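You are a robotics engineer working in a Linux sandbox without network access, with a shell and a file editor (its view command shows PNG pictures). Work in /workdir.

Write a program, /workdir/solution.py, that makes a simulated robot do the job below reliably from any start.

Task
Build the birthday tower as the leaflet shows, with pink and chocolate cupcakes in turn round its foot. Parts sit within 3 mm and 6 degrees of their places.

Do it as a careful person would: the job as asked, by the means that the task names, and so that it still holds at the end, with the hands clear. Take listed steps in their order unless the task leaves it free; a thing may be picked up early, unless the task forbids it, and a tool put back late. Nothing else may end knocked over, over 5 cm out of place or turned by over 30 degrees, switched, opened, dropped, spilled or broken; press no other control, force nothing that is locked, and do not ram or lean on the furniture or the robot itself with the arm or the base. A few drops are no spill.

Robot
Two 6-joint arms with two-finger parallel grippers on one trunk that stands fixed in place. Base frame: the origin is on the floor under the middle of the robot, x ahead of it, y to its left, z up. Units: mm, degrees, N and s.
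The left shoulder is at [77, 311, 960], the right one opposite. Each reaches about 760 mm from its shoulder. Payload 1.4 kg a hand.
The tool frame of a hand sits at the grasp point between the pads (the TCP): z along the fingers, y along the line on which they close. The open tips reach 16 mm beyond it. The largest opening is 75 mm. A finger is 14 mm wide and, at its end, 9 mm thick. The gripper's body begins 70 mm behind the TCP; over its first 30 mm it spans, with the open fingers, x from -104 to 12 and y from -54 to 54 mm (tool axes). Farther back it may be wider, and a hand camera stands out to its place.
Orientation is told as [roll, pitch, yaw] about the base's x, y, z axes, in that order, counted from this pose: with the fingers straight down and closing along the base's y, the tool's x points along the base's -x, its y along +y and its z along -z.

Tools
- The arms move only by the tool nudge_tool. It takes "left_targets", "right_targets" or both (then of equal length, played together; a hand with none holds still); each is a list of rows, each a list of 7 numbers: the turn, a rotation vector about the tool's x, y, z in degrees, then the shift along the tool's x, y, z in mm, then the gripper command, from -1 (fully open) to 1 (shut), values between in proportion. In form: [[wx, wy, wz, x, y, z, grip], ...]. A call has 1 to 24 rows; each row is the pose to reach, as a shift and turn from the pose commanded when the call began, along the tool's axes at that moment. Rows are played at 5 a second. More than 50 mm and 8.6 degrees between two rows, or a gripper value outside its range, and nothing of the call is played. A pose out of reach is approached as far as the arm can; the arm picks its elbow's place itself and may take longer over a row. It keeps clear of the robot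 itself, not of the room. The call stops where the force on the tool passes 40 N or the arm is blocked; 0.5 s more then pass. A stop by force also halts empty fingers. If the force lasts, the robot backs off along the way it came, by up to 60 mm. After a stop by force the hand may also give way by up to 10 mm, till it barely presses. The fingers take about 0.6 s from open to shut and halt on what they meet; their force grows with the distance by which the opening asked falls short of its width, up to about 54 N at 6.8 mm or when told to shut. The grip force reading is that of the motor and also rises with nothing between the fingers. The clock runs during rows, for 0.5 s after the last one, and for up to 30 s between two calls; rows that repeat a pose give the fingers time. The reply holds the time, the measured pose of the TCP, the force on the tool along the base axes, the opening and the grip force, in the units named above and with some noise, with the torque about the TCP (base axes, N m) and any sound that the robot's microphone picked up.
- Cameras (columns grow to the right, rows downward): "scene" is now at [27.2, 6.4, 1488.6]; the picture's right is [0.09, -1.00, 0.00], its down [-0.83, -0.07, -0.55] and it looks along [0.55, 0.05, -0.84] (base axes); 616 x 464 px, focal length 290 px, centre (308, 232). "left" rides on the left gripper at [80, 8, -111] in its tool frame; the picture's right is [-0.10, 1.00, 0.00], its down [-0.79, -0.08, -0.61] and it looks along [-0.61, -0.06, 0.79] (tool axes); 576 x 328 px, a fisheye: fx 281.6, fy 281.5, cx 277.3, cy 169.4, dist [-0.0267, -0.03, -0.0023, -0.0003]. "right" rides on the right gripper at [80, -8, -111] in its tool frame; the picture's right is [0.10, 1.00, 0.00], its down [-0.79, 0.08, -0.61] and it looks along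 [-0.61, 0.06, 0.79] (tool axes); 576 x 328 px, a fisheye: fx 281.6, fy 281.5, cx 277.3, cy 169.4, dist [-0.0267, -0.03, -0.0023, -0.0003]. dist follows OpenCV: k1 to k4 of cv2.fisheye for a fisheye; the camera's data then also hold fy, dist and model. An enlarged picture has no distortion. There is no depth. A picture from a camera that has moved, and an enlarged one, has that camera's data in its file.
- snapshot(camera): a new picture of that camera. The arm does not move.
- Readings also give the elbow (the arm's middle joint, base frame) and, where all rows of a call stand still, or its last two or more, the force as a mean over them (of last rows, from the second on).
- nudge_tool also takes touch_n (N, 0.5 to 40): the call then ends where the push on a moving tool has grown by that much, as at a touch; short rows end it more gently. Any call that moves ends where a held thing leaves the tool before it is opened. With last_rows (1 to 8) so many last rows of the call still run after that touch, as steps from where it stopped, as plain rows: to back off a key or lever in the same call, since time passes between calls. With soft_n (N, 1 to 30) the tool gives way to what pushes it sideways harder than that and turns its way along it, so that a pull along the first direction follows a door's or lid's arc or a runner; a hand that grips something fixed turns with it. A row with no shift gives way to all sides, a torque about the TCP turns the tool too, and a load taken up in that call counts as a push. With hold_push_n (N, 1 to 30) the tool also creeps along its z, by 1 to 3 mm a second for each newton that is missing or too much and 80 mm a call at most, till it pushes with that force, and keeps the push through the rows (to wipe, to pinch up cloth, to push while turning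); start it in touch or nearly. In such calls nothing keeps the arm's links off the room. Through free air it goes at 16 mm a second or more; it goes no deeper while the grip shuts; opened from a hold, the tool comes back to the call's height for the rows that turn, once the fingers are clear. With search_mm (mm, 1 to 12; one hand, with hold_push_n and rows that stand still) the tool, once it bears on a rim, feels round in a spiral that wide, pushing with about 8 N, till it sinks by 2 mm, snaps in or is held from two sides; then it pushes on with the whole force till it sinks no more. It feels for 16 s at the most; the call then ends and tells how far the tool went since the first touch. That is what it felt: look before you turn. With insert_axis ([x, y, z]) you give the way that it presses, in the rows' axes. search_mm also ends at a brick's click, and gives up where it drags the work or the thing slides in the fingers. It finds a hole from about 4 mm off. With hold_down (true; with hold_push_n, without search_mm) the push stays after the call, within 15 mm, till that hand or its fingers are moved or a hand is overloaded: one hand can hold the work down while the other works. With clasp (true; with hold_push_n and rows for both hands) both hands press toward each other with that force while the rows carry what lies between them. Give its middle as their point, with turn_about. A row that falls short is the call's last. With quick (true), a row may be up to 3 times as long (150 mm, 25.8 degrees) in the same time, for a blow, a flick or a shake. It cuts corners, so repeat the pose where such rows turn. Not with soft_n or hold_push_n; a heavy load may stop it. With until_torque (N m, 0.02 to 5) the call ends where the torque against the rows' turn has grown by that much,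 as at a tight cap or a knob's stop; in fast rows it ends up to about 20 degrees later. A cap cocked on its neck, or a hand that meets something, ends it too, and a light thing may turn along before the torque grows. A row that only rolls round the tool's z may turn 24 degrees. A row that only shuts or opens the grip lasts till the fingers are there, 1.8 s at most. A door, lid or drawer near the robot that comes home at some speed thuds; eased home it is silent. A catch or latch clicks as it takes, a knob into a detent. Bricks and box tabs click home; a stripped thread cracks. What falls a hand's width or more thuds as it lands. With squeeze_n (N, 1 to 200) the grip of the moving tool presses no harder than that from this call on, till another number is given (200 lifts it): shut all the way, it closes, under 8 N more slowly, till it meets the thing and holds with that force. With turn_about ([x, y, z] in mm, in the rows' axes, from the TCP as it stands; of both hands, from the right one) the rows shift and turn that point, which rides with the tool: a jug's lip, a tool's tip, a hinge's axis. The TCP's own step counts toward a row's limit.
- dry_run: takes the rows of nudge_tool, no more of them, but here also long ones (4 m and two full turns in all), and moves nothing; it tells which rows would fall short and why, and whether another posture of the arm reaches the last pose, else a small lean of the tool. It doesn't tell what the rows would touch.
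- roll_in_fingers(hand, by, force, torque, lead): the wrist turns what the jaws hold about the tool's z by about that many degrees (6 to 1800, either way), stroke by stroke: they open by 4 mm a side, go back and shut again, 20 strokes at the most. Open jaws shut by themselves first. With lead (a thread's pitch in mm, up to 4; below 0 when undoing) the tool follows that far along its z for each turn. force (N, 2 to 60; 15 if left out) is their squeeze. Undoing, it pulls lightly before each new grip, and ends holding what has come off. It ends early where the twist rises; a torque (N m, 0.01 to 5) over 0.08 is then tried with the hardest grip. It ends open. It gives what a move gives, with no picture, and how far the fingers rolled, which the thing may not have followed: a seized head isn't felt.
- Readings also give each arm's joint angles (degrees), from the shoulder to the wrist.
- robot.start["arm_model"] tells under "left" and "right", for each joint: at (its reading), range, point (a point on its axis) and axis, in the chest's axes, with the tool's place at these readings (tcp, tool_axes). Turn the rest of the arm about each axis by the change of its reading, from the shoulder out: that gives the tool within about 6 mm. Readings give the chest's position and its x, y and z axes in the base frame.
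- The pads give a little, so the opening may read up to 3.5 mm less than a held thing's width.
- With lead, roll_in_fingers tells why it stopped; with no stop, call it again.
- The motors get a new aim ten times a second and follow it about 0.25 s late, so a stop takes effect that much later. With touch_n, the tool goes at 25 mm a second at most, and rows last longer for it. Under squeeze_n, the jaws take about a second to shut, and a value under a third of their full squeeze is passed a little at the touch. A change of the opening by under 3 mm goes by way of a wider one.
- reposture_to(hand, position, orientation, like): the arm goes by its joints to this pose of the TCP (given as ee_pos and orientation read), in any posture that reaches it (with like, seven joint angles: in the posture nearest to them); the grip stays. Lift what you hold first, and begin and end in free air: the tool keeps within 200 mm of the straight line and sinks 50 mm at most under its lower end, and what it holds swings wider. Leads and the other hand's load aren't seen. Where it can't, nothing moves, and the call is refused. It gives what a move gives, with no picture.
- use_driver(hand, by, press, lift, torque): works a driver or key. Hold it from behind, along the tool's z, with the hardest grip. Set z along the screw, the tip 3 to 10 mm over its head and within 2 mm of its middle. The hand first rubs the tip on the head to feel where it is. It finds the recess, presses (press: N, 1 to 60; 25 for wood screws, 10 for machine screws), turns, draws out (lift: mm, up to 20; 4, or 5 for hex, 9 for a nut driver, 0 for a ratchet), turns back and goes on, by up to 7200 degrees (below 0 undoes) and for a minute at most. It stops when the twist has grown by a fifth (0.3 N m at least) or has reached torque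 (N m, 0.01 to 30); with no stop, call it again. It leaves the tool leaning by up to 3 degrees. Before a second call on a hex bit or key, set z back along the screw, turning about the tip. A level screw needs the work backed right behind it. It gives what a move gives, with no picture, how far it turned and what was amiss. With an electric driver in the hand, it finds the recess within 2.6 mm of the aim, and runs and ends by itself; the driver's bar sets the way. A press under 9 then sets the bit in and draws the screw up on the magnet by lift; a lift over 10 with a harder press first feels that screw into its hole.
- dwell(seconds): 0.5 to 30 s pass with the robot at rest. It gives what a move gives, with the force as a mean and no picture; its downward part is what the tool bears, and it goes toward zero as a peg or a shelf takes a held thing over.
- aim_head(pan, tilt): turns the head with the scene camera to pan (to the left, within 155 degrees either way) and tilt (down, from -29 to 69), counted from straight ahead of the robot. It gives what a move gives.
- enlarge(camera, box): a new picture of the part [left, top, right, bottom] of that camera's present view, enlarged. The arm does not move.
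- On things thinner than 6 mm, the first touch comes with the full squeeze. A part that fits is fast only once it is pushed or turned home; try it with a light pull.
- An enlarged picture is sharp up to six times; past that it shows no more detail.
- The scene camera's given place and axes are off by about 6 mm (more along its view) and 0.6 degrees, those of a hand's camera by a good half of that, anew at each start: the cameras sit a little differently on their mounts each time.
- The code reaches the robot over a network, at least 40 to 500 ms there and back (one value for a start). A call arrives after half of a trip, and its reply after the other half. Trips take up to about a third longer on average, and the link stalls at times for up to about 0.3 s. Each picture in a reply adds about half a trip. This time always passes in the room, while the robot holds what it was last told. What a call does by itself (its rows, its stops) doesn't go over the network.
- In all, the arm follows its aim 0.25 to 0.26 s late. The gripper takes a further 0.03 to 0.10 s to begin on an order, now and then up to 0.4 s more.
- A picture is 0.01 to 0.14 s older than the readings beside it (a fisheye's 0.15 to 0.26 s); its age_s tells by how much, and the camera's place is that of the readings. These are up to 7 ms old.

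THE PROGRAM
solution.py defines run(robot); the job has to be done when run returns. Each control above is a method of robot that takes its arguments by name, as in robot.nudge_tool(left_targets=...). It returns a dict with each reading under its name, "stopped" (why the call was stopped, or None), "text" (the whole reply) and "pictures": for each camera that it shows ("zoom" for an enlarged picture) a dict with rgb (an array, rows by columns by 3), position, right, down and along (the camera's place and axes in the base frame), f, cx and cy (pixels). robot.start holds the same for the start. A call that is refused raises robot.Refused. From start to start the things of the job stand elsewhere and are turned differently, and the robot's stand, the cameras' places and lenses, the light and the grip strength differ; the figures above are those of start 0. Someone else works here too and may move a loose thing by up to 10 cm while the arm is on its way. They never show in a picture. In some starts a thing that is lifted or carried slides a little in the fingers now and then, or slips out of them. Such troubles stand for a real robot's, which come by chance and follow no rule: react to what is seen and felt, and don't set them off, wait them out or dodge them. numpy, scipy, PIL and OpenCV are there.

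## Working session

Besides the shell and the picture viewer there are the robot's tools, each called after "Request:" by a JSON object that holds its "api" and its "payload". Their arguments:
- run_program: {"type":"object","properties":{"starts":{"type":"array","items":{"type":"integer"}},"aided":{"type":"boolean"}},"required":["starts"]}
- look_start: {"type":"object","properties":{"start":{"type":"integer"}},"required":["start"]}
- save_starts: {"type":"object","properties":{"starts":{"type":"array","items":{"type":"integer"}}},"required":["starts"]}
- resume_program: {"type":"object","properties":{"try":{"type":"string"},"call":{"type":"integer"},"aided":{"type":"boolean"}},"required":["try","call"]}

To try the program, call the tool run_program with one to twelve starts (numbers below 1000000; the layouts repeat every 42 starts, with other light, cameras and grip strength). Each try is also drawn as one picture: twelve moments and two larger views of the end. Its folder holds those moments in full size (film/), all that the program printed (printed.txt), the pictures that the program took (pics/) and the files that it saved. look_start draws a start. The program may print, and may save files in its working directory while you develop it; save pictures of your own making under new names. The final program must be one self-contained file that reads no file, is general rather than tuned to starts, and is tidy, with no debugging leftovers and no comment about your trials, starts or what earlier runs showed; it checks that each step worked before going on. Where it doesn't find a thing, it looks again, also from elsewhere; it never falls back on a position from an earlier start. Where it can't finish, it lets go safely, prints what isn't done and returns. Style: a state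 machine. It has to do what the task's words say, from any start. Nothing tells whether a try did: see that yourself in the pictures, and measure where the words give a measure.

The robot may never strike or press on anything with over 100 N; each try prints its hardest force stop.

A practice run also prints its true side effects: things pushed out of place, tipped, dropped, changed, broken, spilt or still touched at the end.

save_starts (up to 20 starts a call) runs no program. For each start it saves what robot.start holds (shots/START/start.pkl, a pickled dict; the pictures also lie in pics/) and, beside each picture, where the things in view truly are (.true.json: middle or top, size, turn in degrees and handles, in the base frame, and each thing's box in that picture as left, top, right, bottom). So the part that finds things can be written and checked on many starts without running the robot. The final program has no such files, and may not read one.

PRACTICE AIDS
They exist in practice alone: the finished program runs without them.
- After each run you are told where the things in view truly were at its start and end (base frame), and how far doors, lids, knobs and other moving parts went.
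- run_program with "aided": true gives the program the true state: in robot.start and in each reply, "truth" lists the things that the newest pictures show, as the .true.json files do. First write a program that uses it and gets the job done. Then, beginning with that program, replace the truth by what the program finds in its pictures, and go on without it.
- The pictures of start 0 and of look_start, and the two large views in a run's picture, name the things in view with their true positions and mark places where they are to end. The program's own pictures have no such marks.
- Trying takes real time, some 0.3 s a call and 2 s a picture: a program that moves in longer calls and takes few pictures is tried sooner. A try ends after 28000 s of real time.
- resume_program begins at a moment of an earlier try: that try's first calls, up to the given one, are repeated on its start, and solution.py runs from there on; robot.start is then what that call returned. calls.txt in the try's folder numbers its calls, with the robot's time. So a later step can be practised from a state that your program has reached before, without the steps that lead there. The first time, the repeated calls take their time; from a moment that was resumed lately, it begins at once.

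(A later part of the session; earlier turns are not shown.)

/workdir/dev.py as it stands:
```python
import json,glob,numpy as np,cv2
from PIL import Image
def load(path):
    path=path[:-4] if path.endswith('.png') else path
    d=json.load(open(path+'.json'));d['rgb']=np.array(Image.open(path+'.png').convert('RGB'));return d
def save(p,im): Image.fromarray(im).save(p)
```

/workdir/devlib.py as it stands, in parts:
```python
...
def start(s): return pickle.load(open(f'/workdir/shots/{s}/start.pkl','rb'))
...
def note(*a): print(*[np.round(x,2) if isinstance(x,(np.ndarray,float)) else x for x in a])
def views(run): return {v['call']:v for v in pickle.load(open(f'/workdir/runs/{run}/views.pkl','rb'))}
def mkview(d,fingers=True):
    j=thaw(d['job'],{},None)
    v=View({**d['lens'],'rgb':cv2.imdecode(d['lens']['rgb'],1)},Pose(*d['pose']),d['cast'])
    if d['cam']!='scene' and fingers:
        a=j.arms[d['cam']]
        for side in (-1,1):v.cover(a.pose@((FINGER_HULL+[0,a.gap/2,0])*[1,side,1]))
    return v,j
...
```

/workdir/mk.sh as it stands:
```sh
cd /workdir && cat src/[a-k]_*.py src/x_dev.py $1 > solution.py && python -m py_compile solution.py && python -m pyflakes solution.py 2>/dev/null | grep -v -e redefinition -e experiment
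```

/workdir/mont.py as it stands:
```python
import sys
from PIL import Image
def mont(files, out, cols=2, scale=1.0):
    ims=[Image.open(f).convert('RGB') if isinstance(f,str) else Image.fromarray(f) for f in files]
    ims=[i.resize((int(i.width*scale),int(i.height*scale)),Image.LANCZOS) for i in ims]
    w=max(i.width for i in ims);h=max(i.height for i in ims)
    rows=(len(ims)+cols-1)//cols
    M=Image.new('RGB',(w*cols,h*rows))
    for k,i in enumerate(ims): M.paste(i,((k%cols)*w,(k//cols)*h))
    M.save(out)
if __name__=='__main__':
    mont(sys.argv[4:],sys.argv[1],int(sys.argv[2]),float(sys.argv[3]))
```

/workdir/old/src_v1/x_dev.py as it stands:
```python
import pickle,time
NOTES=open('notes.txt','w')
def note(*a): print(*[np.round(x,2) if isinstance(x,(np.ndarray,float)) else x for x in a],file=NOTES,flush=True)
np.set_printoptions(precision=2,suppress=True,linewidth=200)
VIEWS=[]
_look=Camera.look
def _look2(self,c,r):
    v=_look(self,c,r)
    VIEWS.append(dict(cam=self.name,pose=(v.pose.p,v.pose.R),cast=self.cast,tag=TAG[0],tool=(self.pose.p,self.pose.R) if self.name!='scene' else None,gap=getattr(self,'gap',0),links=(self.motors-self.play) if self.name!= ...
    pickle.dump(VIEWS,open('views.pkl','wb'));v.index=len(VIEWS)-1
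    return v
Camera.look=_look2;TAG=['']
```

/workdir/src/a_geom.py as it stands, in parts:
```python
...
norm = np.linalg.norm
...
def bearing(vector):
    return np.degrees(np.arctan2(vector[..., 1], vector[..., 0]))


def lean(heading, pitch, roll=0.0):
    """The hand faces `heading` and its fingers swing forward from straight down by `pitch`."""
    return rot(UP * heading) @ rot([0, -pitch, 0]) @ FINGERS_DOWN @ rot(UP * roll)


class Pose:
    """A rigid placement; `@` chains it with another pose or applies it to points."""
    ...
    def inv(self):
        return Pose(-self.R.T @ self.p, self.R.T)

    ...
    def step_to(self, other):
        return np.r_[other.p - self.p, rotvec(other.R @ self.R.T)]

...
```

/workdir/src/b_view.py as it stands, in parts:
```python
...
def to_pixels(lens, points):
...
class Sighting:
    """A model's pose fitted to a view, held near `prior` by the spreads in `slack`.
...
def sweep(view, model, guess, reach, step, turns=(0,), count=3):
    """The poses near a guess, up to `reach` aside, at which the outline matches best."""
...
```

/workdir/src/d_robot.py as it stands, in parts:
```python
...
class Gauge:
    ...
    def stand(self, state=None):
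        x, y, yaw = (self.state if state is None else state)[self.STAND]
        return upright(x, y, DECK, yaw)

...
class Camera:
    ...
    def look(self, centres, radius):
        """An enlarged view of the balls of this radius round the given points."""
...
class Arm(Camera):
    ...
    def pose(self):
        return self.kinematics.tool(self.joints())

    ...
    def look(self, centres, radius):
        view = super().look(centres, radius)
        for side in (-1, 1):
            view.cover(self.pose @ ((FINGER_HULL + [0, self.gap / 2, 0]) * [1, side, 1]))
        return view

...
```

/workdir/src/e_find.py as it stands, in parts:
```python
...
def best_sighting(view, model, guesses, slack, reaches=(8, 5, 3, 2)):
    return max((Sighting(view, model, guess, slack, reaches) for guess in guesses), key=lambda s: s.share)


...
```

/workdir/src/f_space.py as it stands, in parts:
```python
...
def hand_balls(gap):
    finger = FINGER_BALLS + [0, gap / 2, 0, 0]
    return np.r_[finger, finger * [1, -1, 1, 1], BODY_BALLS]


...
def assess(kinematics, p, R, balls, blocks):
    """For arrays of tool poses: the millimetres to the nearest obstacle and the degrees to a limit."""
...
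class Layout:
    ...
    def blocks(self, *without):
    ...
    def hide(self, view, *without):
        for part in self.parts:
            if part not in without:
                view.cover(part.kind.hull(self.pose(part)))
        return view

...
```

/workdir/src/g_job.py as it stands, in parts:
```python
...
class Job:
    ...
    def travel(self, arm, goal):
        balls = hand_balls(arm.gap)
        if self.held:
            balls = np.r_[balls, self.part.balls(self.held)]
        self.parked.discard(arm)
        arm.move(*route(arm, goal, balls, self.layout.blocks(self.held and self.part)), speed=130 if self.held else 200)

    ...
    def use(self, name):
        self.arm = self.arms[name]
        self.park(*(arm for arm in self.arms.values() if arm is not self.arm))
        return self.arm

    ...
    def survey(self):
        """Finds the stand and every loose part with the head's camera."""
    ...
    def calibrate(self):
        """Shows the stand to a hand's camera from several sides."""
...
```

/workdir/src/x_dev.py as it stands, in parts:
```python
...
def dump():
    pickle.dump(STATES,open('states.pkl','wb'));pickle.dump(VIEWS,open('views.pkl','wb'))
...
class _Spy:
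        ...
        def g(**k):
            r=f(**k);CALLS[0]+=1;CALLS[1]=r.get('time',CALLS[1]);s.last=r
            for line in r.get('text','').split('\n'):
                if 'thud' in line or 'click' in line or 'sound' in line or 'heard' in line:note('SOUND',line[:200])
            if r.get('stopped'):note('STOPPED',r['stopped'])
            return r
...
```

View /workdir/tmp/m.png

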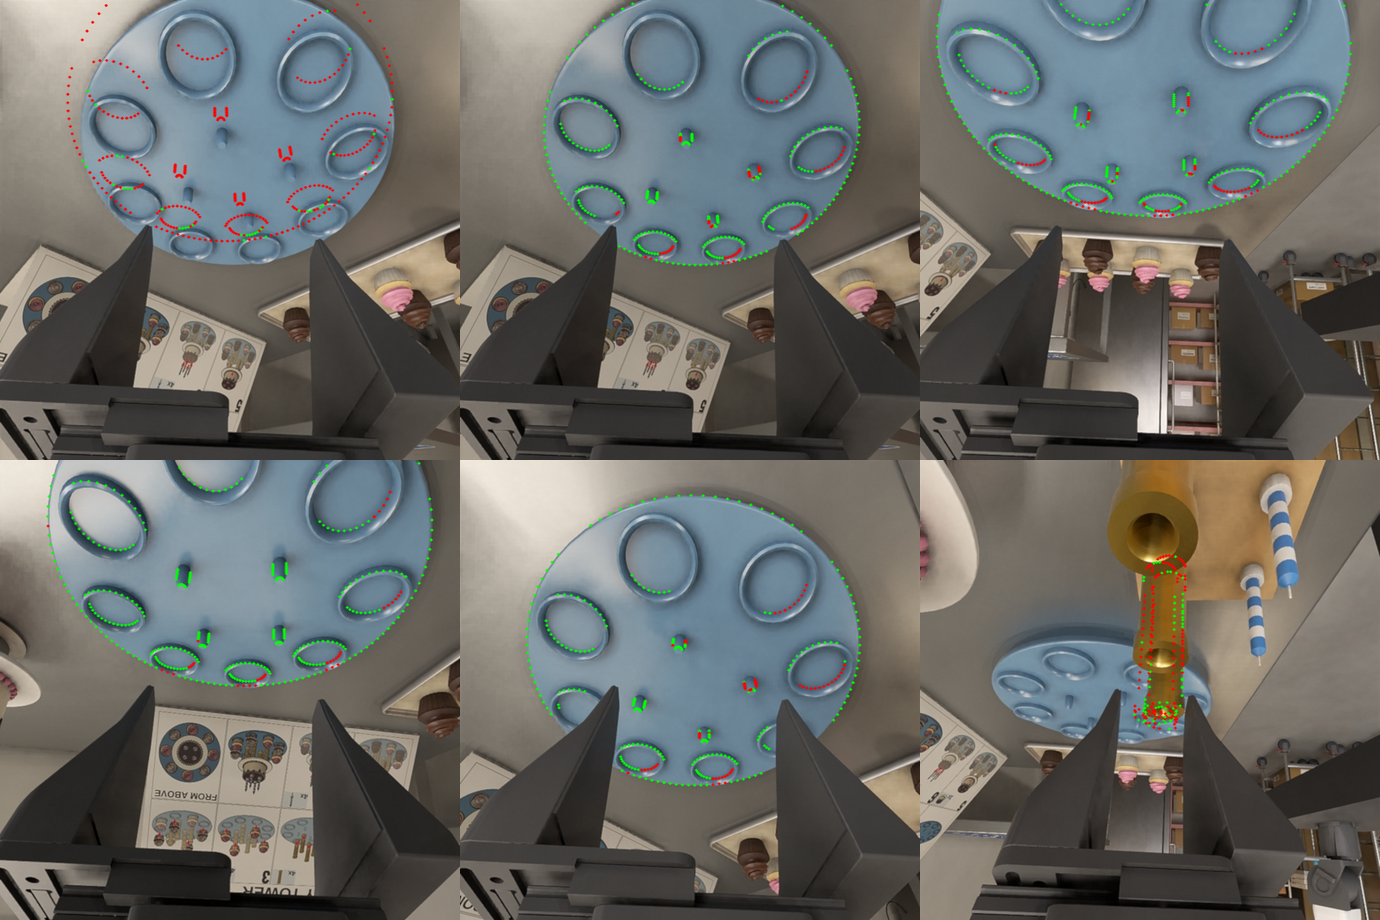

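```bash
cd /workdir; cat geo.py; cat src/x_exp2.py; sed -n 1,60p src/x_exp1.py; ls tmp | tr '\n' ' '
```

```text
from devlib import *
def near(eye,half,n,c=ORIGIN): return bearing(eye-c)+np.linspace(-half,half,n)
def pillar(G):
    def m(eye):
        s='yellow',1,'any',0.4
        return [flanks(s,eye,ORIGIN,(G['rs'],14),(G['rs'],82),14),flanks(s,eye,ORIGIN,(G['rc'],0.5),(G['rc'],6),2),flanks(s,eye,ORIGIN,(G['rc'],89),(G['rc'],94),2),
          arc(('yellow',1,'gold',.25),ORIGIN,G['rb'],0,near(eye,70,12)),arc(('light',1,'cream',.2),ORIGIN,G['rt'],G['H'],near(eye,70,9)),arc(('yellow',1,'cream',.2),ORIGIN,G['rt'],G['H'],near(eye,70,9)+180),arc(('light',-1,'any',.2),ORIGIN,G['rh'],G['H'],np.arange(0,360,30))]
    return m
def candle(G):
    def m(eye):
        s='blue',1,'blue',.15;E=[]
        for k in range(4):
            a=G['z0']+2*k*G['p'];b=a+G['p']
            E.append(flanks(s,eye,ORIGIN,(G['r'],a+1),(G['r'],b-1),4))
            if k:e=arc(s,ORIGIN,G['r'],a,near(eye,50,5));E.append(e[:3]+(e[3]*0+UP,))
            if k<3:
                e=arc(s,ORIGIN,G['r'],b,near(eye,50,5));E.append(e[:3]+(e[3]*0-UP,))
        E.append(flanks(('yellow',-1,'white',.2),eye,ORIGIN,(G['rh'],G['h1']),(G['rh'],G['hh']-.5),4))
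        E.append(arc(('yellow',-1,'any',.2),ORIGIN,G['rb'],0,near(eye,60,7)))
        E.append(arc(('light',1,'white',.2),ORIGIN,G['rh'],G['hh'],near(eye,60,7)))
        return E
    return m
def cup(G,pink):
    def m(eye):
        s=('yellow',0,'any',.5) if pink else ('light',-1,'any',.5)
        E=[flanks(s,eye,ORIGIN,(G['r0'],1),(G['r1'],G['z1']-1),8),arc(s,ORIGIN,G['rb'],0,near(eye,60,15))]
        prof=[(G['a'],G['za']),(G['b'],G['zb']),(G['c'],G['zc'])]
        if pink:E+=[arc(('yellow',1,'cream',.3),ORIGIN,G['r2'],G['z2'],near(eye,100,25)),silhouette(('rosy',1,'pink',1.),eye,prof,np.arange(0,360,15.))]
        else:E+=[arc(s,ORIGIN,G['r2'],G['z2'],np.r_[near(eye,20,6)+88,near(eye,20,6)-88]),silhouette(('light',-1,'any',1.),eye,prof,np.arange(-60,61,10.))]
        return E
    return m
def cake(G):
    def m(eye):
        A=np.arange(0,360,4.);t=radial(A)@eye
        E=[arc(('light',0,'white',.3),ORIGIN,G['R'],G['zn'],A[t>G['R']+10]),arc(('light',0,'white',.3),ORIGIN,G['R'],G['zf'],A[(t<G['R']-10)&(t>-60)]),
           flanks(('yellow',1,'any',.3),eye,ORIGIN,(G['r'],16),(G['r'],38),8),arc(('light',-1,'any',.4),ORIGIN,G['rt'],G['zt'],A[t<0])]
        for c in G['rr']*radial(45+90*np.arange(4)):
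            E+=[arc(('rosy',1,'pink',.6),c,G['ro'],G['zo'],np.arange(0,360,20)),arc(('light',-1,'any',.4),c,G['rh'],G['zh'],np.arange(0,360,30))]
        return E
    return m

def bundle(vs,mk,G,P,slack,reach=(25,18,12,10,8,6,5,4,3,3,2,2,2),fixed=(),C=np.diag([.8,.8,.8,.12,.12,.12])**2):
    keys=list(G);n=len(keys);D=[np.zeros(6) for v in vs]
    for w in reach:
        H=np.eye(n+6)*0.3;H[n:,n:]=np.diag(np.array(slack,float)**-2.);b=np.zeros(n+6);S=[]
        for i,v in enumerate(vs):
            s=Sighting(v,mk(G),P.moved(D[i]),C,(w,w),P);S.append(s);o=Outline(v,mk(G),s.pose);f,st=o.trace(w);u=o.pixels;D[i]=P.step_to(s.pose)
            r=((f-u)*o.normals).sum(1);W=st/(1+(r/max(1,w*.5))**2)**2;eye=s.pose.inv()@v.pose.p
            pr=lambda X:((v.project(X)-u)*o.normals).sum(1)/1e-3
            def dg(k):
                X=np.concatenate([e[1] for e in mk({**G,k:G[k]+1e-3})(eye)]);return pr(s.pose@X) if len(X)==len(u) and k not in fixed else 0*r
            JG=np.array([dg(k) for k in keys]).T;JP=np.array([pr(s.pose.moved(d*1e-3)@o.points) for d in np.eye(6)]).T
            r=r+JP@D[i];J=np.c_[JG,JP]
            A=JP.T*W;K=np.diag(W)-A.T@np.linalg.inv(A@JP+np.linalg.inv(C))@A
            H+=J.T@K@J;b+=J.T@K@r
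        d=np.linalg.solve(H,b);P=P.moved(d[n:]);D=[x-d[n:] for x in D]
        for k,x in zip(keys,d):G[k]+=x
    print({k:round(float(x),2) for k,x in G.items()},P.p,round(P.yaw,1),round(P.tilt,2),np.array([s.share for s in S]));print('    ',*D);return P,S
def recal(V,s,g0):
    st=start(s);G=Gauge();G.shift_stand(g0,0);G.spread[30:,30:]=np.eye(3)*0.3**2;kin={k:Kinematics(st['arm_model'][k],np.array(st['chest position'])) for k in('left','right')}
    cam=lambda d,x:Pose(*d['mount'])@Pose().moved(x[G.MOUNTS[d['cam']]])
    tool=lambda d,x:kin[d['cam']].tool(d['links']+x[G.JOINTS[d['cam']]]) if d['cam']!='scene' else Pose()
    def upd(d):
        T=tool(d,G.state);C=T@cam(d,G.state);d['pose']=(C.p,C.R)
        if d['cam']!='scene':d['tool']=(T.p,T.R)
    for d in V[:33]:
        upd(d);v=mkview(d)
        if d['tag']=='stand':
            best=None
            for P in sweep(v,stand_model,G.stand(),48,4,(-6,-3,0,3,6),4):
                s=Sighting(v,stand_model,P,[30,30,30,6,6,10],(20,14,10,8,6,4,3,2));s=Sighting(v,stand_model,s.pose,[30,30,30,6,6,10],(10,6,4,3,2))
                if best is None or s.share>best.share:best=s
                if s.share>0.7:break
            z=v.pose.inv()@best.pose;G.learn(lambda x:G.stand(x).step_to(tool(d,x)@cam(d,x)@z),best.information,G.JOINTS.get(d['cam']))
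        if d['tag']=='fingers':
            T=Pose(*d['tool']);m=fingers_model(d['gap']);o=Outline(v,m,T);sh=(grid(9,1)+UP*np.arange(-12,13,3)[:,None,None]).reshape(-1,3)@v.pose.R.T
            s=Sighting(v,m,T+sh[o.match(T@o.points+sh[:,None],5).argmax()],[5,5,5,.3,.3,.3],(6,4,3),T);z=v.pose.inv()@s.pose
            G.learn(lambda x:T.step_to(T@cam(d,x)@z),s.information)
    for d in V:upd(d)
    print(G.state);return G
if __name__=='__main__':
    V=views('010_start2');recal(V,2,upright(477,53,762,-81));pickle.dump(V,open('tmp/V10.pkl','wb'))
def panorama(self):
    """The table in one sharp view, stitched from enlargements."""
    zoom, frame = 4, np.array(self.lens['rgb'].shape[1::-1])
    tile = frame // zoom
    corner = (to_pixels(self.lens, self.eye().inv() @ [440, -30, TABLE + 30]) - tile * [1.5, 1]).astype(int)
    tiles = [[self.robot.enlarge(camera='scene', box=np.r_[corner + tile * [i, j], corner + tile * [i + 1, j + 1]].tolist())
              ['pictures']['zoom'] for i in range(3)] for j in range(2)]
    rgb = np.vstack([np.hstack([picture['rgb'] for picture in row]) for row in tiles])
    return {**tiles[0][0], 'rgb': rgb}
def run(robot):
    G=Gauge();L=Arm(robot,G,'left');R=Arm(robot,G,'right');T=robot.start['truth']
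    L.rehome(Pose([150,-0+560,1020],lean(45,0)));R.rehome(Pose([150,-560,1020],lean(-45,0)))
    robot.aim_head(pan=0,tilt=55);r=robot.snapshot(camera='scene');S=Camera(robot,G,'scene',r['pictures']['scene'])
    p=panorama(S);pickle.dump(dict(pic=p,cast=S.cast,truth=r.get('truth'),t0=T),open('pano.pkl','wb'))
def find_stand(cam,guess,reach,turns):
    v=cam.look(guess.p,125);best=None
    for P in sweep(v,stand_model,guess,reach,4,turns,4):
        s=Sighting(v,stand_model,P,[30,30,30,6,6,10],(14,10,6,4,3,2))
        if best is None or s.share>best.share:best=s
        if s.share>0.6:break
    note(cam.name,'stand',best.share,guess.step_to(best.pose));return best
def run(robot):
    G=Gauge();L=Arm(robot,G,'left');R=Arm(robot,G,'right');T=robot.start['truth']
    L.rehome(Pose([220,520,1020],lean(20,0)));R.rehome(Pose([220,-520,1020],lean(-20,0)))
    robot.aim_head(pan=0,tilt=55);S=Camera(robot,G,'scene',robot.snapshot(camera='scene')['pictures']['scene'])
    get=lambda n:[np.array(t['centre'],float) for t in T if n in t['name']]
    t=[t for t in T if 'stand' in t['name']][0];G.shift_stand(upright(*t['centre'][:2],DECK,t['yaw']),0)
    TAG[0]='stand';S.learn_stand(find_stand(S,G.stand(),20,(0,)))
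    for A,sg in ((R,1),(L,-1)):
        c=G.stand().p;h0=bearing(c-A.kinematics.base)
        for k,(dh,pitch,back,z) in enumerate(((0,20,70,900),(50*sg,35,60,860),(-40*sg,30,60,870),(0,5,110,850))):
            P=Pose(c*[1,1,0]-radial(h0+dh)*back+UP*z,lean(h0+dh,pitch))
            if A.kinematics.solve(P.p,P.R)[1]<3:note('skip');continue
            A.move(P,200);TAG[0]='stand'
            s=find_stand(A,G.stand(),48 if k==0 else 16,(-6,-3,0,3,6) if k==0 else (0,))
            if s.share>0.4:A.learn_stand(s)
            if k==0:TAG[0]='fingers';note('fingers',A.learn_fingers(),G.state[G.MOUNTS[A.name]])
        note(G.state,np.sqrt(np.diag(G.spread)))
        def visit(P,pts,r,tag):
            if A.kinematics.solve(P.p,P.R)[1]<3:note('skip',tag);return
            A.move(P);e=[A.pose.step_to(P)[:3]];n=robot.dwell(seconds=0.5)['time'];A.settle(P);note(tag,e[0],A.pose.step_to(P),robot.dwell(seconds=0.5)['time']-n,A.sag)
            TAG[0]=tag;A.look(pts,r)
        A.move(A.pose+UP*60)
        if A is R:
            pil=np.array(get('pillar'));can=np.array(get('candle'));u=pil[0]-can[0];u[2]=0;u/=norm(u);hr=bearing(u)
            for dh,p,z in ((0,25,900),(40,30,890),(-40,30,890)):
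                visit(Pose(pil[1]*[1,1,0]+UP*z,lean(hr+dh,p)),[pil[1]+UP*40,pil[1]-UP*40],25,'pillar')
            for dh,p,z in ((0,25,870),(40,30,865),(-40,30,865)):
                A.move(A.pose+UP*(900-A.pose.p[2]))
                visit(Pose(can[1]*[1,1,0]+UP*z-radial(hr+dh)*15,lean(hr+dh,p)),[can[1]+UP*35,can[1]-UP*25],15,'candle')
            A.move(A.pose+UP*80)
            cake=pil.mean(0)+u*140
            for dh,p,z,b in ((0,25,920,110),(45,35,900,70),(-45,35,900,70),(0,45,900,30),(0,30,940,60)):
                visit(Pose(cake*[1,1,0]+UP*z-radial(hr+dh)*b,lean(hr+dh,p)),cake*[1,1,0]+UP*800,110,'cake')
            A.move(Pose([380,-100,1050],lean(40,45)))
            for g,r in ((75,45),(75,-45),(20,-45),(20,45)):
                P=Pose([400,100,1120],lean(90,90,r));A.grip=1-2*g/75
                q0=A.joints();q1,room=A.kinematics.solve(P.p,P.R);note('room',room)
                A.follow(q0+(q1-q0)*np.linspace(0,1,20)[1:,None]);TAG[0]='hand';S.look(A.pose@[-10,0,-90],140);VIEWS[-1]['tool']=(A.pose.p,A.pose.R)
            A.grip=-1;A.rehome(Pose([220,-520,1020],lean(-20,0)))
        else:
            for n in ('pink','chocolate'):
                c=min(get(n),key=lambda c:c[0])
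                for dh,p,z in ((0,20,860),(50,35,850),(-50,35,850)):
                    visit(Pose(c*[1,1,0]+UP*z,lean(dh,p)),c,45,n)
            A.move(A.pose+UP*80)
            # drag and turn the stand by its nearest ring
            St=G.stand();k=np.argmin((St@RINGS)[:,0]+np.abs((St@RINGS)[:,1]-St.p[1]-40)*0.3);ring=St@RINGS[k];P=Pose(ring+UP*17,lean(bearing(St.p-ring),10))
            P=P+(ring+UP*1.5-P@[0,0,16])
            A.move(P+UP*100);A.set_gap(62);A.move(P+UP*25);TAG[0]='stand';s=find_stand(A,St,8,(0,));P=s.pose@St.inv()@P
            A.settle(P+UP*8);A.move(P,20);A.settle(P);A.set_gap(0,30);note('ring gap',A.gap);A.look(ring,50)
            D=upright(St.p[0]-90,St.p[1],DECK,St.yaw-50)@St.inv();goal=D@P;A.move(goal,50,False);note('drag',A.pose.step_to(goal),A.gap);A.settle(goal,tolerance=3,tries=2);note('drag',A.pose.step_to(goal));A.look(D@ring,50)
            A.set_gap(62);A.move(A.pose+UP*100);s=find_stand(A,D@St,30,(-20,-15,-10,-5,0,5,10,15,20));note(s.pose.p,s.pose.yaw)
            A.rehome(Pose([220,520,1020],lean(20,0)))
V10.pkl a.png b.png c.png c.py cal1.pkl cal2.pkl lay.pkl m.png pose0.pkl pose11.pkl pose12.pkl pose15.pkl pose17.pkl pose18.pkl pose2.pkl pose4.pkl pose5.pkl pose6.pkl pose8.pkl pose9.pkl 
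```

```bash
cd /workdir; export OMP_NUM_THREADS=1; cat > src/x_cal.py <<'E'
def experiment(job):
    job.survey();rng=np.random.default_rng(1);D=[]
    for name in('left','right'):
        arm=job.use(name);job.calibrate();side=np.sign(arm.kinematics.base[1]);c=job.gauge.stand().p
        n=0
        while n<18:
            p=np.array([rng.uniform(300,660),side*rng.uniform(-60,420),rng.uniform(800,1000)])
            if norm((p-c)[:2])<60:continue
            level=name=='right' and n>=12
            P=Pose(p,lean(bearing(c-p)+rng.uniform(-35,35),rng.uniform(75,90) if level else rng.uniform(10,55),90 if level else 0))
            clear,room=assess(arm.kinematics,P.p[None],P.R[None],hand_balls(arm.gap),job.layout.blocks())
            if clear[0]<35 or room[0]<6:continue
            e=(P@arm.mount).inv()@c;u=to_pixels(arm.lens,e)
            if e[2]<100 or norm(e)>430 or not(90<u[0]<480 and 50<u[1]<(185 if abs(u[0]-277)<130 else 270)):continue
            try:job.travel(arm,P)
            except Setback as s:note(s);continue
            n+=1;arm.look(c,125)
    pickle.dump(job.robot.start['truth'],open('truth.pkl','wb'))
E
sh mk.sh src/x_cal.py
```

```text
(no output)
```

Request:
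{"api": "run_program", "payload": {"starts": [2,8], "aided": true}}

```text
start 2: the program ran to its end; ended at 192 s after 108 calls; force stops 0; side effects: none; picture: runs/017_start2/film.png
truly, at the start (base frame, mm): blue tower stand middle [477.0, 53.0, 759.0], turned -81.0 degrees; pink cupcake middle [386.0, 426.0, 769.0], turned -89.0 degrees; chocolate cupcake middle [359.0, 305.0, 769.0], turned -14.0 degrees; pink cupcake middle [453.0, 322.0, 769.0], turned 91.0 degrees; chocolate cupcake middle [457.0, 400.0, 769.0], turned 138.0 degrees; pink cupcake middle [532.0, 397.0, 769.0], turned -175.0 degrees; chocolate cupcake middle [526.0, 294.0, 769.0], turned -136.0 degrees; pink cupcake middle [608.0, 393.0, 769.0], turned -81.0 degrees; chocolate cupcake middle [605.0, 315.0, 769.0], turned -34.0 degrees; gold pillar middle [404.0, -154.0, 809.0], turned -85.0 degrees; striped candle middle [354.0, -158.0, 786.0], turned -85.0 degrees; gold pillar middle [408.0, -202.0, 809.0], turned -85.0 degrees; striped candle middle [358.0, -206.0, 786.0], turned -85.0 degrees; gold pillar middle [412.0, -250.0, 809.0], turned -85.0 degrees; striped candle middle [362.0, -254.0, 786.0], turned -85.0 degrees; gold pillar middle [416.0, -298.0, 809.0], turned -85.0 degrees
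truly, at the end (base frame, mm): blue tower stand middle [477.0, 53.0, 759.0], turned -81.0 degrees; pink cupcake middle [386.0, 426.0, 769.0], turned -89.0 degrees; chocolate cupcake middle [359.0, 305.0, 769.0], turned -14.0 degrees; pink cupcake middle [453.0, 322.0, 769.0], turned 91.0 degrees; chocolate cupcake middle [457.0, 400.0, 769.0], turned 138.0 degrees; pink cupcake middle [532.0, 397.0, 769.0], turned -175.0 degrees; chocolate cupcake middle [526.0, 294.0, 769.0], turned -136.0 degrees; pink cupcake middle [608.0, 393.0, 769.0], turned -81.0 degrees; chocolate cupcake middle [605.0, 315.0, 769.0], turned -34.0 degrees; gold pillar middle [404.0, -154.0, 809.0], turned -85.0 degrees; striped candle middle [354.0, -158.0, 786.0], turned -85.0 degrees; gold pillar middle [408.0, -202.0, 809.0], turned -85.0 degrees; striped candle middle [358.0, -206.0, 786.0], turned -85.0 degrees; gold pillar middle [412.0, -250.0, 809.0], turned -85.0 degrees; striped candle middle [362.0, -254.0, 786.0], turned -85.0 degrees; gold pillar middle [416.0, -298.0, 809.0], turned -85.0 degrees

start 8: the program ran to its end; ended at 198 s after 103 calls; force stops 0; side effects: none; picture: runs/017_start8/film.png
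truly, at the start (base frame, mm): blue tower stand middle [629.0, -53.0, 759.0], turned -175.0 degrees; pink cupcake middle [454.0, 242.0, 769.0], turned 1.0 degrees; chocolate cupcake middle [441.0, 171.0, 769.0], turned 81.0 degrees; pink cupcake middle [532.0, 166.0, 769.0], turned 95.0 degrees; chocolate cupcake middle [530.0, 244.0, 769.0], turned 142.0 degrees; pink cupcake middle [606.0, 246.0, 769.0], turned -171.0 degrees; chocolate cupcake middle [608.0, 168.0, 769.0], turned -124.0 degrees; pink cupcake middle [692.0, 272.0, 769.0], turned 49.0 degrees; chocolate cupcake middle [684.0, 170.0, 769.0], turned -30.0 degrees; gold pillar middle [490.0, -246.0, 809.0], turned -86.0 degrees; striped candle middle [440.0, -250.0, 786.0], turned -86.0 degrees; gold pillar middle [493.0, -294.0, 809.0], turned -86.0 degrees; striped candle middle [443.0, -298.0, 786.0], turned -86.0 degrees; gold pillar middle [496.0, -342.0, 809.0], turned -86.0 degrees; striped candle middle [446.0, -345.0, 786.0], turned -86.0 degrees; gold pillar middle [499.0, -390.0, 809.0], turned -86.0 degrees
truly, at the end (base frame, mm): blue tower stand middle [629.0, -53.0, 759.0], turned -175.0 degrees; pink cupcake middle [454.0, 242.0, 769.0], turned 1.0 degrees; chocolate cupcake middle [441.0, 171.0, 769.0], turned 81.0 degrees; pink cupcake middle [532.0, 166.0, 769.0], turned 95.0 degrees; chocolate cupcake middle [530.0, 244.0, 769.0], turned 142.0 degrees; pink cupcake middle [606.0, 246.0, 769.0], turned -171.0 degrees; chocolate cupcake middle [608.0, 168.0, 769.0], turned -124.0 degrees; pink cupcake middle [692.0, 272.0, 769.0], turned 49.0 degrees; chocolate cupcake middle [684.0, 170.0, 769.0], turned -30.0 degrees; gold pillar middle [490.0, -246.0, 809.0], turned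 -86.0 degrees; striped candle middle [440.0, -250.0, 786.0], turned -86.0 degrees; gold pillar middle [493.0, -294.0, 809.0], turned -86.0 degrees; striped candle middle [443.0, -298.0, 786.0], turned -86.0 degrees; gold pillar middle [496.0, -342.0, 809.0], turned -86.0 degrees; striped candle middle [446.0, -345.0, 786.0], turned -86.0 degrees; gold pillar middle [499.0, -390.0, 809.0], turned -86.0 degrees
```

```bash
cd /workdir; export OMP_NUM_THREADS=1; grep -h -e stand -e real runs/017_start*/notes.txt; cat > t1.py <<'E'
from devlib import *
out={}
for run in ('017_start2','017_start8'):
    V=views(run);T=pickle.load(open(f'runs/{run}/truth.pkl','rb'));t=[x for x in T if 'stand' in x['name']][0];print(t)
    D=[]
    for c,d in V.items():
        if d['cam']=='scene':continue
        v,j=mkview(d);a=j.arms[d['cam']];j.layout.hide(v);g=j.gauge.stand()
        S=best_sighting(v,stand_model,sweep(v,stand_model,g,48,4,(-6,-3,0,3,6),4),[30,30,30,6,6,10],(20,14,10,8,6,4,3))
        S=Sighting(v,stand_model,S.pose,[30,30,30,6,6,10],(8,5,3,2,2))
        print(c,d['cam'],round(S.share,2),a.pose.p.round(),g.step_to(S.pose))
        z=v.pose.inv()@S.pose
        if S.share>0.55:D.append(dict(cam=d['cam'],motors=a.motors,play=a.play,z=(z.p,z.R),info=S.information,mount=(a.mount.p,a.mount.R),yaw=g.yaw))
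    out[run]=dict(D=D,t=t,state=j.gauge.state)
pickle.dump(out,open('tmp/cal17.pkl','wb'))
E
python t1.py
```

```text
12 25 stand left 0.97 [-1.89 -1.46 -3.75 -0.73  0.67  2.69]
15 33 stand left 0.94 [ 0.78  0.11 -0.59  0.01  0.18  0.13]
17 38 stand left 0.9 [ 0.73  0.08  1.2  -0.08 -0.24  0.08]
19 42 stand left 0.98 [-0.71  0.29  0.58 -0.07  0.01 -0.05]
62 118 stand right 0.78 [ 5.52 16.78 11.52  0.01 -3.83  2.94]
65 122 stand right 0.73 [ 2.53 -1.41 -0.79 -0.09 -0.75 -0.37]
67 128 stand right 0.89 [ 0.34  0.49  1.22  0.   -0.17 -0.11]
69 132 stand right 0.82 [-0.7   0.59  0.33  0.25  0.1   0.11]
108 192 real 183.67 cpu 28.8
12 26 stand left 0.95 [ -7.82 -20.35   9.5   -1.67  -1.56  -2.58]
15 32 stand left 0.92 [ 2.53  1.99 -0.4  -0.14 -0.68  0.16]
17 38 stand left 0.86 [ 0.96 -0.52  2.88  0.15 -0.21  0.14]
19 42 stand left 0.91 [-1.21  0.33 -0.37 -0.09  0.27  0.06]
59 116 stand right 0.83 [-7.7  -5.84  6.3   3.82  1.02 -5.19]
62 120 stand right 0.69 [-1.03 -0.56 -2.92 -0.39  0.79  0.05]
64 126 stand right 0.89 [ 1.19  2.64  1.95  0.48 -0.61 -0.07]
66 130 stand right 0.85 [-0.14 -0.88  0.66 -0.28 -0.07  0.11]
103 198 real 179.29 cpu 27.09
{'name': 'blue tower stand', 'centre': [477.0, 53.0, 759.0], 'size': [256.0, 256.0, 38.0], 'yaw': -81.0, 'tilt': 0, 'foot_top_z': [740.0, 778.0]}
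12 left 0.97 [426.  82. 910.] [-1.89 -1.46 -3.75 -0.73  0.67  2.69]
13 left 0.96 [427.  83. 913.] [-0.1   0.26 -0.05  0.01 -0.    0.03]
15 left 0.94 [464. 109. 880.] [ 0.78  0.11 -0.58  0.01  0.18  0.13]
17 left 0.9 [418.  41. 888.] [ 0.73  0.08  1.2  -0.08 -0.24  0.08]
19 left 0.98 [427.  81. 871.] [-0.71  0.29  0.58 -0.07  0.01 -0.05]
21 left 0.89 [339. 243. 876.] [ 0.56  1.54 -4.24  0.34  0.37  0.2 ]
23 left 0.82 [389.  63. 815.] [ 0.47 -1.04 -0.19 -0.14 -0.    0.31]
25 left 0.97 [463. 222. 966.] [-0.7   1.97 -2.95  0.34  0.02  0.02]
27 left 0.8 [486. 318. 861.] [-1.41  1.56 -4.28  0.6   0.24 -0.17]
29 left 0.88 [368. 198. 890.] [ 1.57  1.23 -2.68  0.19  0.19  0.38]
31 left 0.89 [395.  80. 818.] [ 0.5  -0.84  0.4  -0.13 -0.02  0.22]
33 left 0.92 [346. 126. 864.] [ 1.38  0.44 -0.65 -0.03  0.    0.33]
35 left 0.98 [400. 204. 912.] [ 0.28  1.44 -3.27  0.33  0.08  0.15]
37 left 0.94 [437. 209. 924.] [-1.13  1.41 -2.96  0.29  0.1  -0.  ]
39 left 0.99 [396. 217. 961.] [-0.98  1.11 -3.23  0.29  0.17 -0.16]
41 left 0.87 [365. 241. 839.] [-1.24  0.9  -4.63  0.43  0.47 -0.11]
43 left 0.99 [475. 121. 926.] [-0.52  1.2  -0.24  0.08 -0.1  -0.11]
45 left 0.88 [434. 263. 839.] [-2.37  0.57 -4.38  0.46  0.46 -0.19]
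48 left 0.89 [392. -12. 897.] [-0.23 -0.23  2.58 -0.13  0.07 -0.18]
51 left 0.84 [401. 282. 843.] [-2.15  0.69 -5.13  0.57  0.42 -0.19]
53 left 0.92 [500. 214. 828.] [-1.52  0.34 -2.6   0.35  0.12 -0.13]
55 left 0.92 [331.  91. 850.] [ 0.02 -0.07 -0.25  0.02  0.11  0.12]
57 left 0.92 [329. 118. 866.] [ 0.66  0.19 -0.2  -0.03  0.05  0.29]
62 right 0.78 [431.  13. 911.] [ 5.52 16.78 11.52  0.01 -3.83  2.94]
63 right 0.8 [430.  -2. 903.] [-0.05 -0.01  0.02 -0.   -0.03 -0.01]
65 right 0.73 [471. -11. 879.] [ 2.53 -1.41 -0.79 -0.09 -0.74 -0.37]
67 right 0.89 [414.  48. 889.] [ 0.34  0.49  1.21  0.   -0.17 -0.11]
69 right 0.82 [413.  -5. 871.] [-0.7   0.59  0.33  0.25  0.1   0.11]
71 right 0.82 [ 474. -166.  972.] [-0.31 -3.44 -2.72  0.04  0.07  0.06]
73 right 0.84 [ 493. -150.  921.] [-0.98 -1.52 -3.   -0.37  0.03  0.11]
76 right 0.65 [325.  24. 812.] [-1.02 -0.68  1.76 -0.03  0.07 -0.18]
78 right 0.89 [313.  12. 906.] [ 0.21 -1.08  1.13  0.13  0.16 -0.17]
80 right 0.9 [302. -42. 954.] [ 0.68 -0.89 -0.53  0.06  0.18  0.06]
82 right 0.83 [ 474. -113.  907.] [-0.58 -1.6  -2.73 -0.37 -0.06  0.14]
84 right 0.83 [433. -83. 877.] [-1.59 -1.5  -1.68 -0.33  0.3   0.06]
86 right 0.77 [307.  52. 857.] [-0.56 -1.65  2.13  0.21  0.11 -0.28]
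88 right 0.89 [404.  41. 826.] [-0.39  0.    0.92  0.17 -0.02 -0.05]
90 right 0.85 [395. -32. 875.] [-0.31 -1.42  0.35 -0.05  0.05 -0.3 ]
92 right 0.87 [318. -48. 966.] [ 0.6  -0.13  0.2   0.1   0.24 -0.07]
94 right 0.86 [335. -76. 988.] [-0.08 -1.21 -1.1  -0.07  0.41  0.08]
97 right 0.76 [319.  16. 877.] [-2.12 -3.75  3.32  0.32  0.24 -0.81]
99 right 0.7 [482. -32. 968.] [ 1.1  -0.28 -1.    0.62 -0.36  0.  ]
101 right 0.68 [500. -12. 966.] [30.5  10.37 24.01  2.17 -5.01  0.32]
103 right 0.65 [499. -12. 960.] [13.79  4.25  7.07  0.76 -1.08  0.27]
105 right 0.71 [500. -12. 957.] [11.27  3.09  3.55  0.65 -0.34  0.22]
108 right 0.7 [499.  -6. 957.] [10.67  3.18  3.46  0.56 -0.3   0.23]
{'name': 'blue tower stand', 'centre': [629.0, -53.0, 759.0], 'size': [256.0, 256.0, 38.0], 'yaw': -175.0, 'tilt': 0, 'foot_top_z': [740.0, 778.0]}
12 left 0.95 [500.  35. 912.] [ -7.82 -20.35   9.5   -1.67  -1.56  -2.58]
13 left 0.95 [499.  49. 909.] [ 0.02  0.17 -0.04  0.01 -0.02  0.03]
15 left 0.92 [586. 130. 880.] [ 2.53  1.99 -0.4  -0.14 -0.68  0.16]
17 left 0.86 [449. -70. 890.] [ 0.97 -0.52  2.88  0.15 -0.21  0.14]
19 left 0.91 [454.  58. 869.] [-1.21  0.33 -0.38 -0.1   0.27  0.06]
21 left 0.95 [462.   6. 877.] [ 0.47 -1.15  0.74 -0.19 -0.02  0.07]
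23 left 0.9 [487.  -5. 925.] [ 0.61  0.88  0.55  0.1  -0.02  0.18]
25 left 0.88 [465. -30. 930.] [ 0.59 -0.13  1.57 -0.04 -0.1   0.13]
27 left 0.94 [436.  91. 938.] [ 0.23 -0.11 -1.89 -0.04  0.27  0.1 ]
29 left 0.95 [539. 158. 918.] [ 1.11  1.56 -1.58  0.17 -0.08  0.12]
31 left 0.72 [402.  92. 861.] [ 1.41  0.47  0.4   0.08 -0.03  0.32]
33 left 0.97 [458.  39. 982.] [-0.68 -3.75  0.01 -0.21  0.05 -0.17]
35 left 0.93 [429. -13. 921.] [ 0.94 -0.42  1.04 -0.05 -0.04  0.13]
37 left 0.9 [403. -12. 948.] [ 1.21  0.1   1.43  0.06 -0.02  0.24]
39 left 0.94 [525.  32. 849.] [ 0.02  0.47 -0.13 -0.06 -0.05  0.13]
41 left 0.96 [544.  37. 874.] [ 0.93  0.21 -0.01 -0.09 -0.13  0.11]
43 left 0.98 [494. 115. 977.] [ 1.83  0.34 -0.91  0.05 -0.09  0.05]
45 left 0.97 [492. 149. 916.] [-0.23  0.41 -2.6   0.08  0.15  0.03]
47 left 0.65 [324. -22. 814.] [11.9  -2.53 -3.2  -0.56 -3.72 -2.14]
49 left 0.92 [487.  -1. 905.] [ 1.5   0.53  1.03 -0.07 -0.18  0.19]
51 left 0.56 [439.  55. 802.] [ 0.4  -0.15  0.07  0.17 -0.02  0.27]
53 left 0.83 [382.  17. 872.] [ 2.31 -1.31  0.79 -0.26 -0.26  0.56]
55 left 0.91 [574.  15. 842.] [ 0.66 -0.08  0.35 -0.2  -0.19  0.07]
59 right 0.83 [533. -86. 910.] [-7.7  -5.84  6.31  3.82  1.02 -5.19]
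60 right 0.86 [533. -87. 906.] [-0.03 -0.04  0.1   0.02 -0.03 -0.  ]
62 right 0.69 [ 595. -125.  881.] [-1.03 -0.56 -2.93 -0.39  0.79  0.05]
64 right 0.89 [529. -22. 888.] [ 1.2   2.64  1.95  0.48 -0.61 -0.07]
66 right 0.85 [ 496. -106.  870.] [-0.15 -0.88  0.67 -0.28 -0.07  0.11]
68 right 0.81 [ 491. -154.  914.] [ 0.73 -1.6  -0.37  0.01  0.12  0.07]
70 right 0.88 [472. -82. 916.] [ 0.43 -0.46  0.14 -0.05  0.01  0.06]
72 right 0.82 [392.   7. 887.] [-0.07  0.84  1.77  0.54  0.23  0.16]
74 right 0.81 [ 474. -112.  908.] [ 1.93 -0.39  0.11  0.27  0.18 -0.22]
76 right 0.76 [453. -71. 867.] [ 0.58  1.04 -0.51  0.57  0.24 -0.25]
78 right 0.91 [461.   8. 911.] [ 0.12  1.49  1.43  0.55 -0.06 -0.09]
80 right 0.8 [487. -60. 856.] [ 1.17  0.84  0.42  0.55  0.15 -0.44]
82 right 0.85 [418.   2. 895.] [-0.06  1.11  1.38  0.48  0.08  0.02]
84 right 0.75 [ 386. -101.  914.] [-1.79 -0.41  0.92  1.01 -1.03  1.17]
86 right 0.83 [ 528. -195.  914.] [ 1.46 -1.93 -1.58 -0.1   0.06 -0.16]
88 right 0.84 [518. -60. 913.] [ 0.72 -0.23  0.4   0.14 -0.04 -0.05]
90 right 0.81 [ 476. -171.  990.] [ 1.68 -2.19 -0.65  0.01  0.14  0.02]
93 right 0.88 [502. -91. 966.] [1.38 2.11 0.55 0.86 0.21 0.16]
95 right 0.8 [ 526. -222.  998.] [-1.25 -4.03 -4.47  0.37  0.33  0.83]
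97 right 0.85 [ 411. -118.  943.] [ 1.28 -0.02 -1.51  0.44  0.57 -0.  ]
99 right 0.79 [370.  31. 890.] [-2.7   1.82 -4.27  1.23  0.85 -0.45]
101 right 0.8 [420. -82. 965.] [ 2.13  2.61 -0.1   1.06  0.    0.49]
103 right 0.8 [ 468. -216.  970.] [ 0.5  -3.39 -5.9   0.18  0.5   0.82]
```

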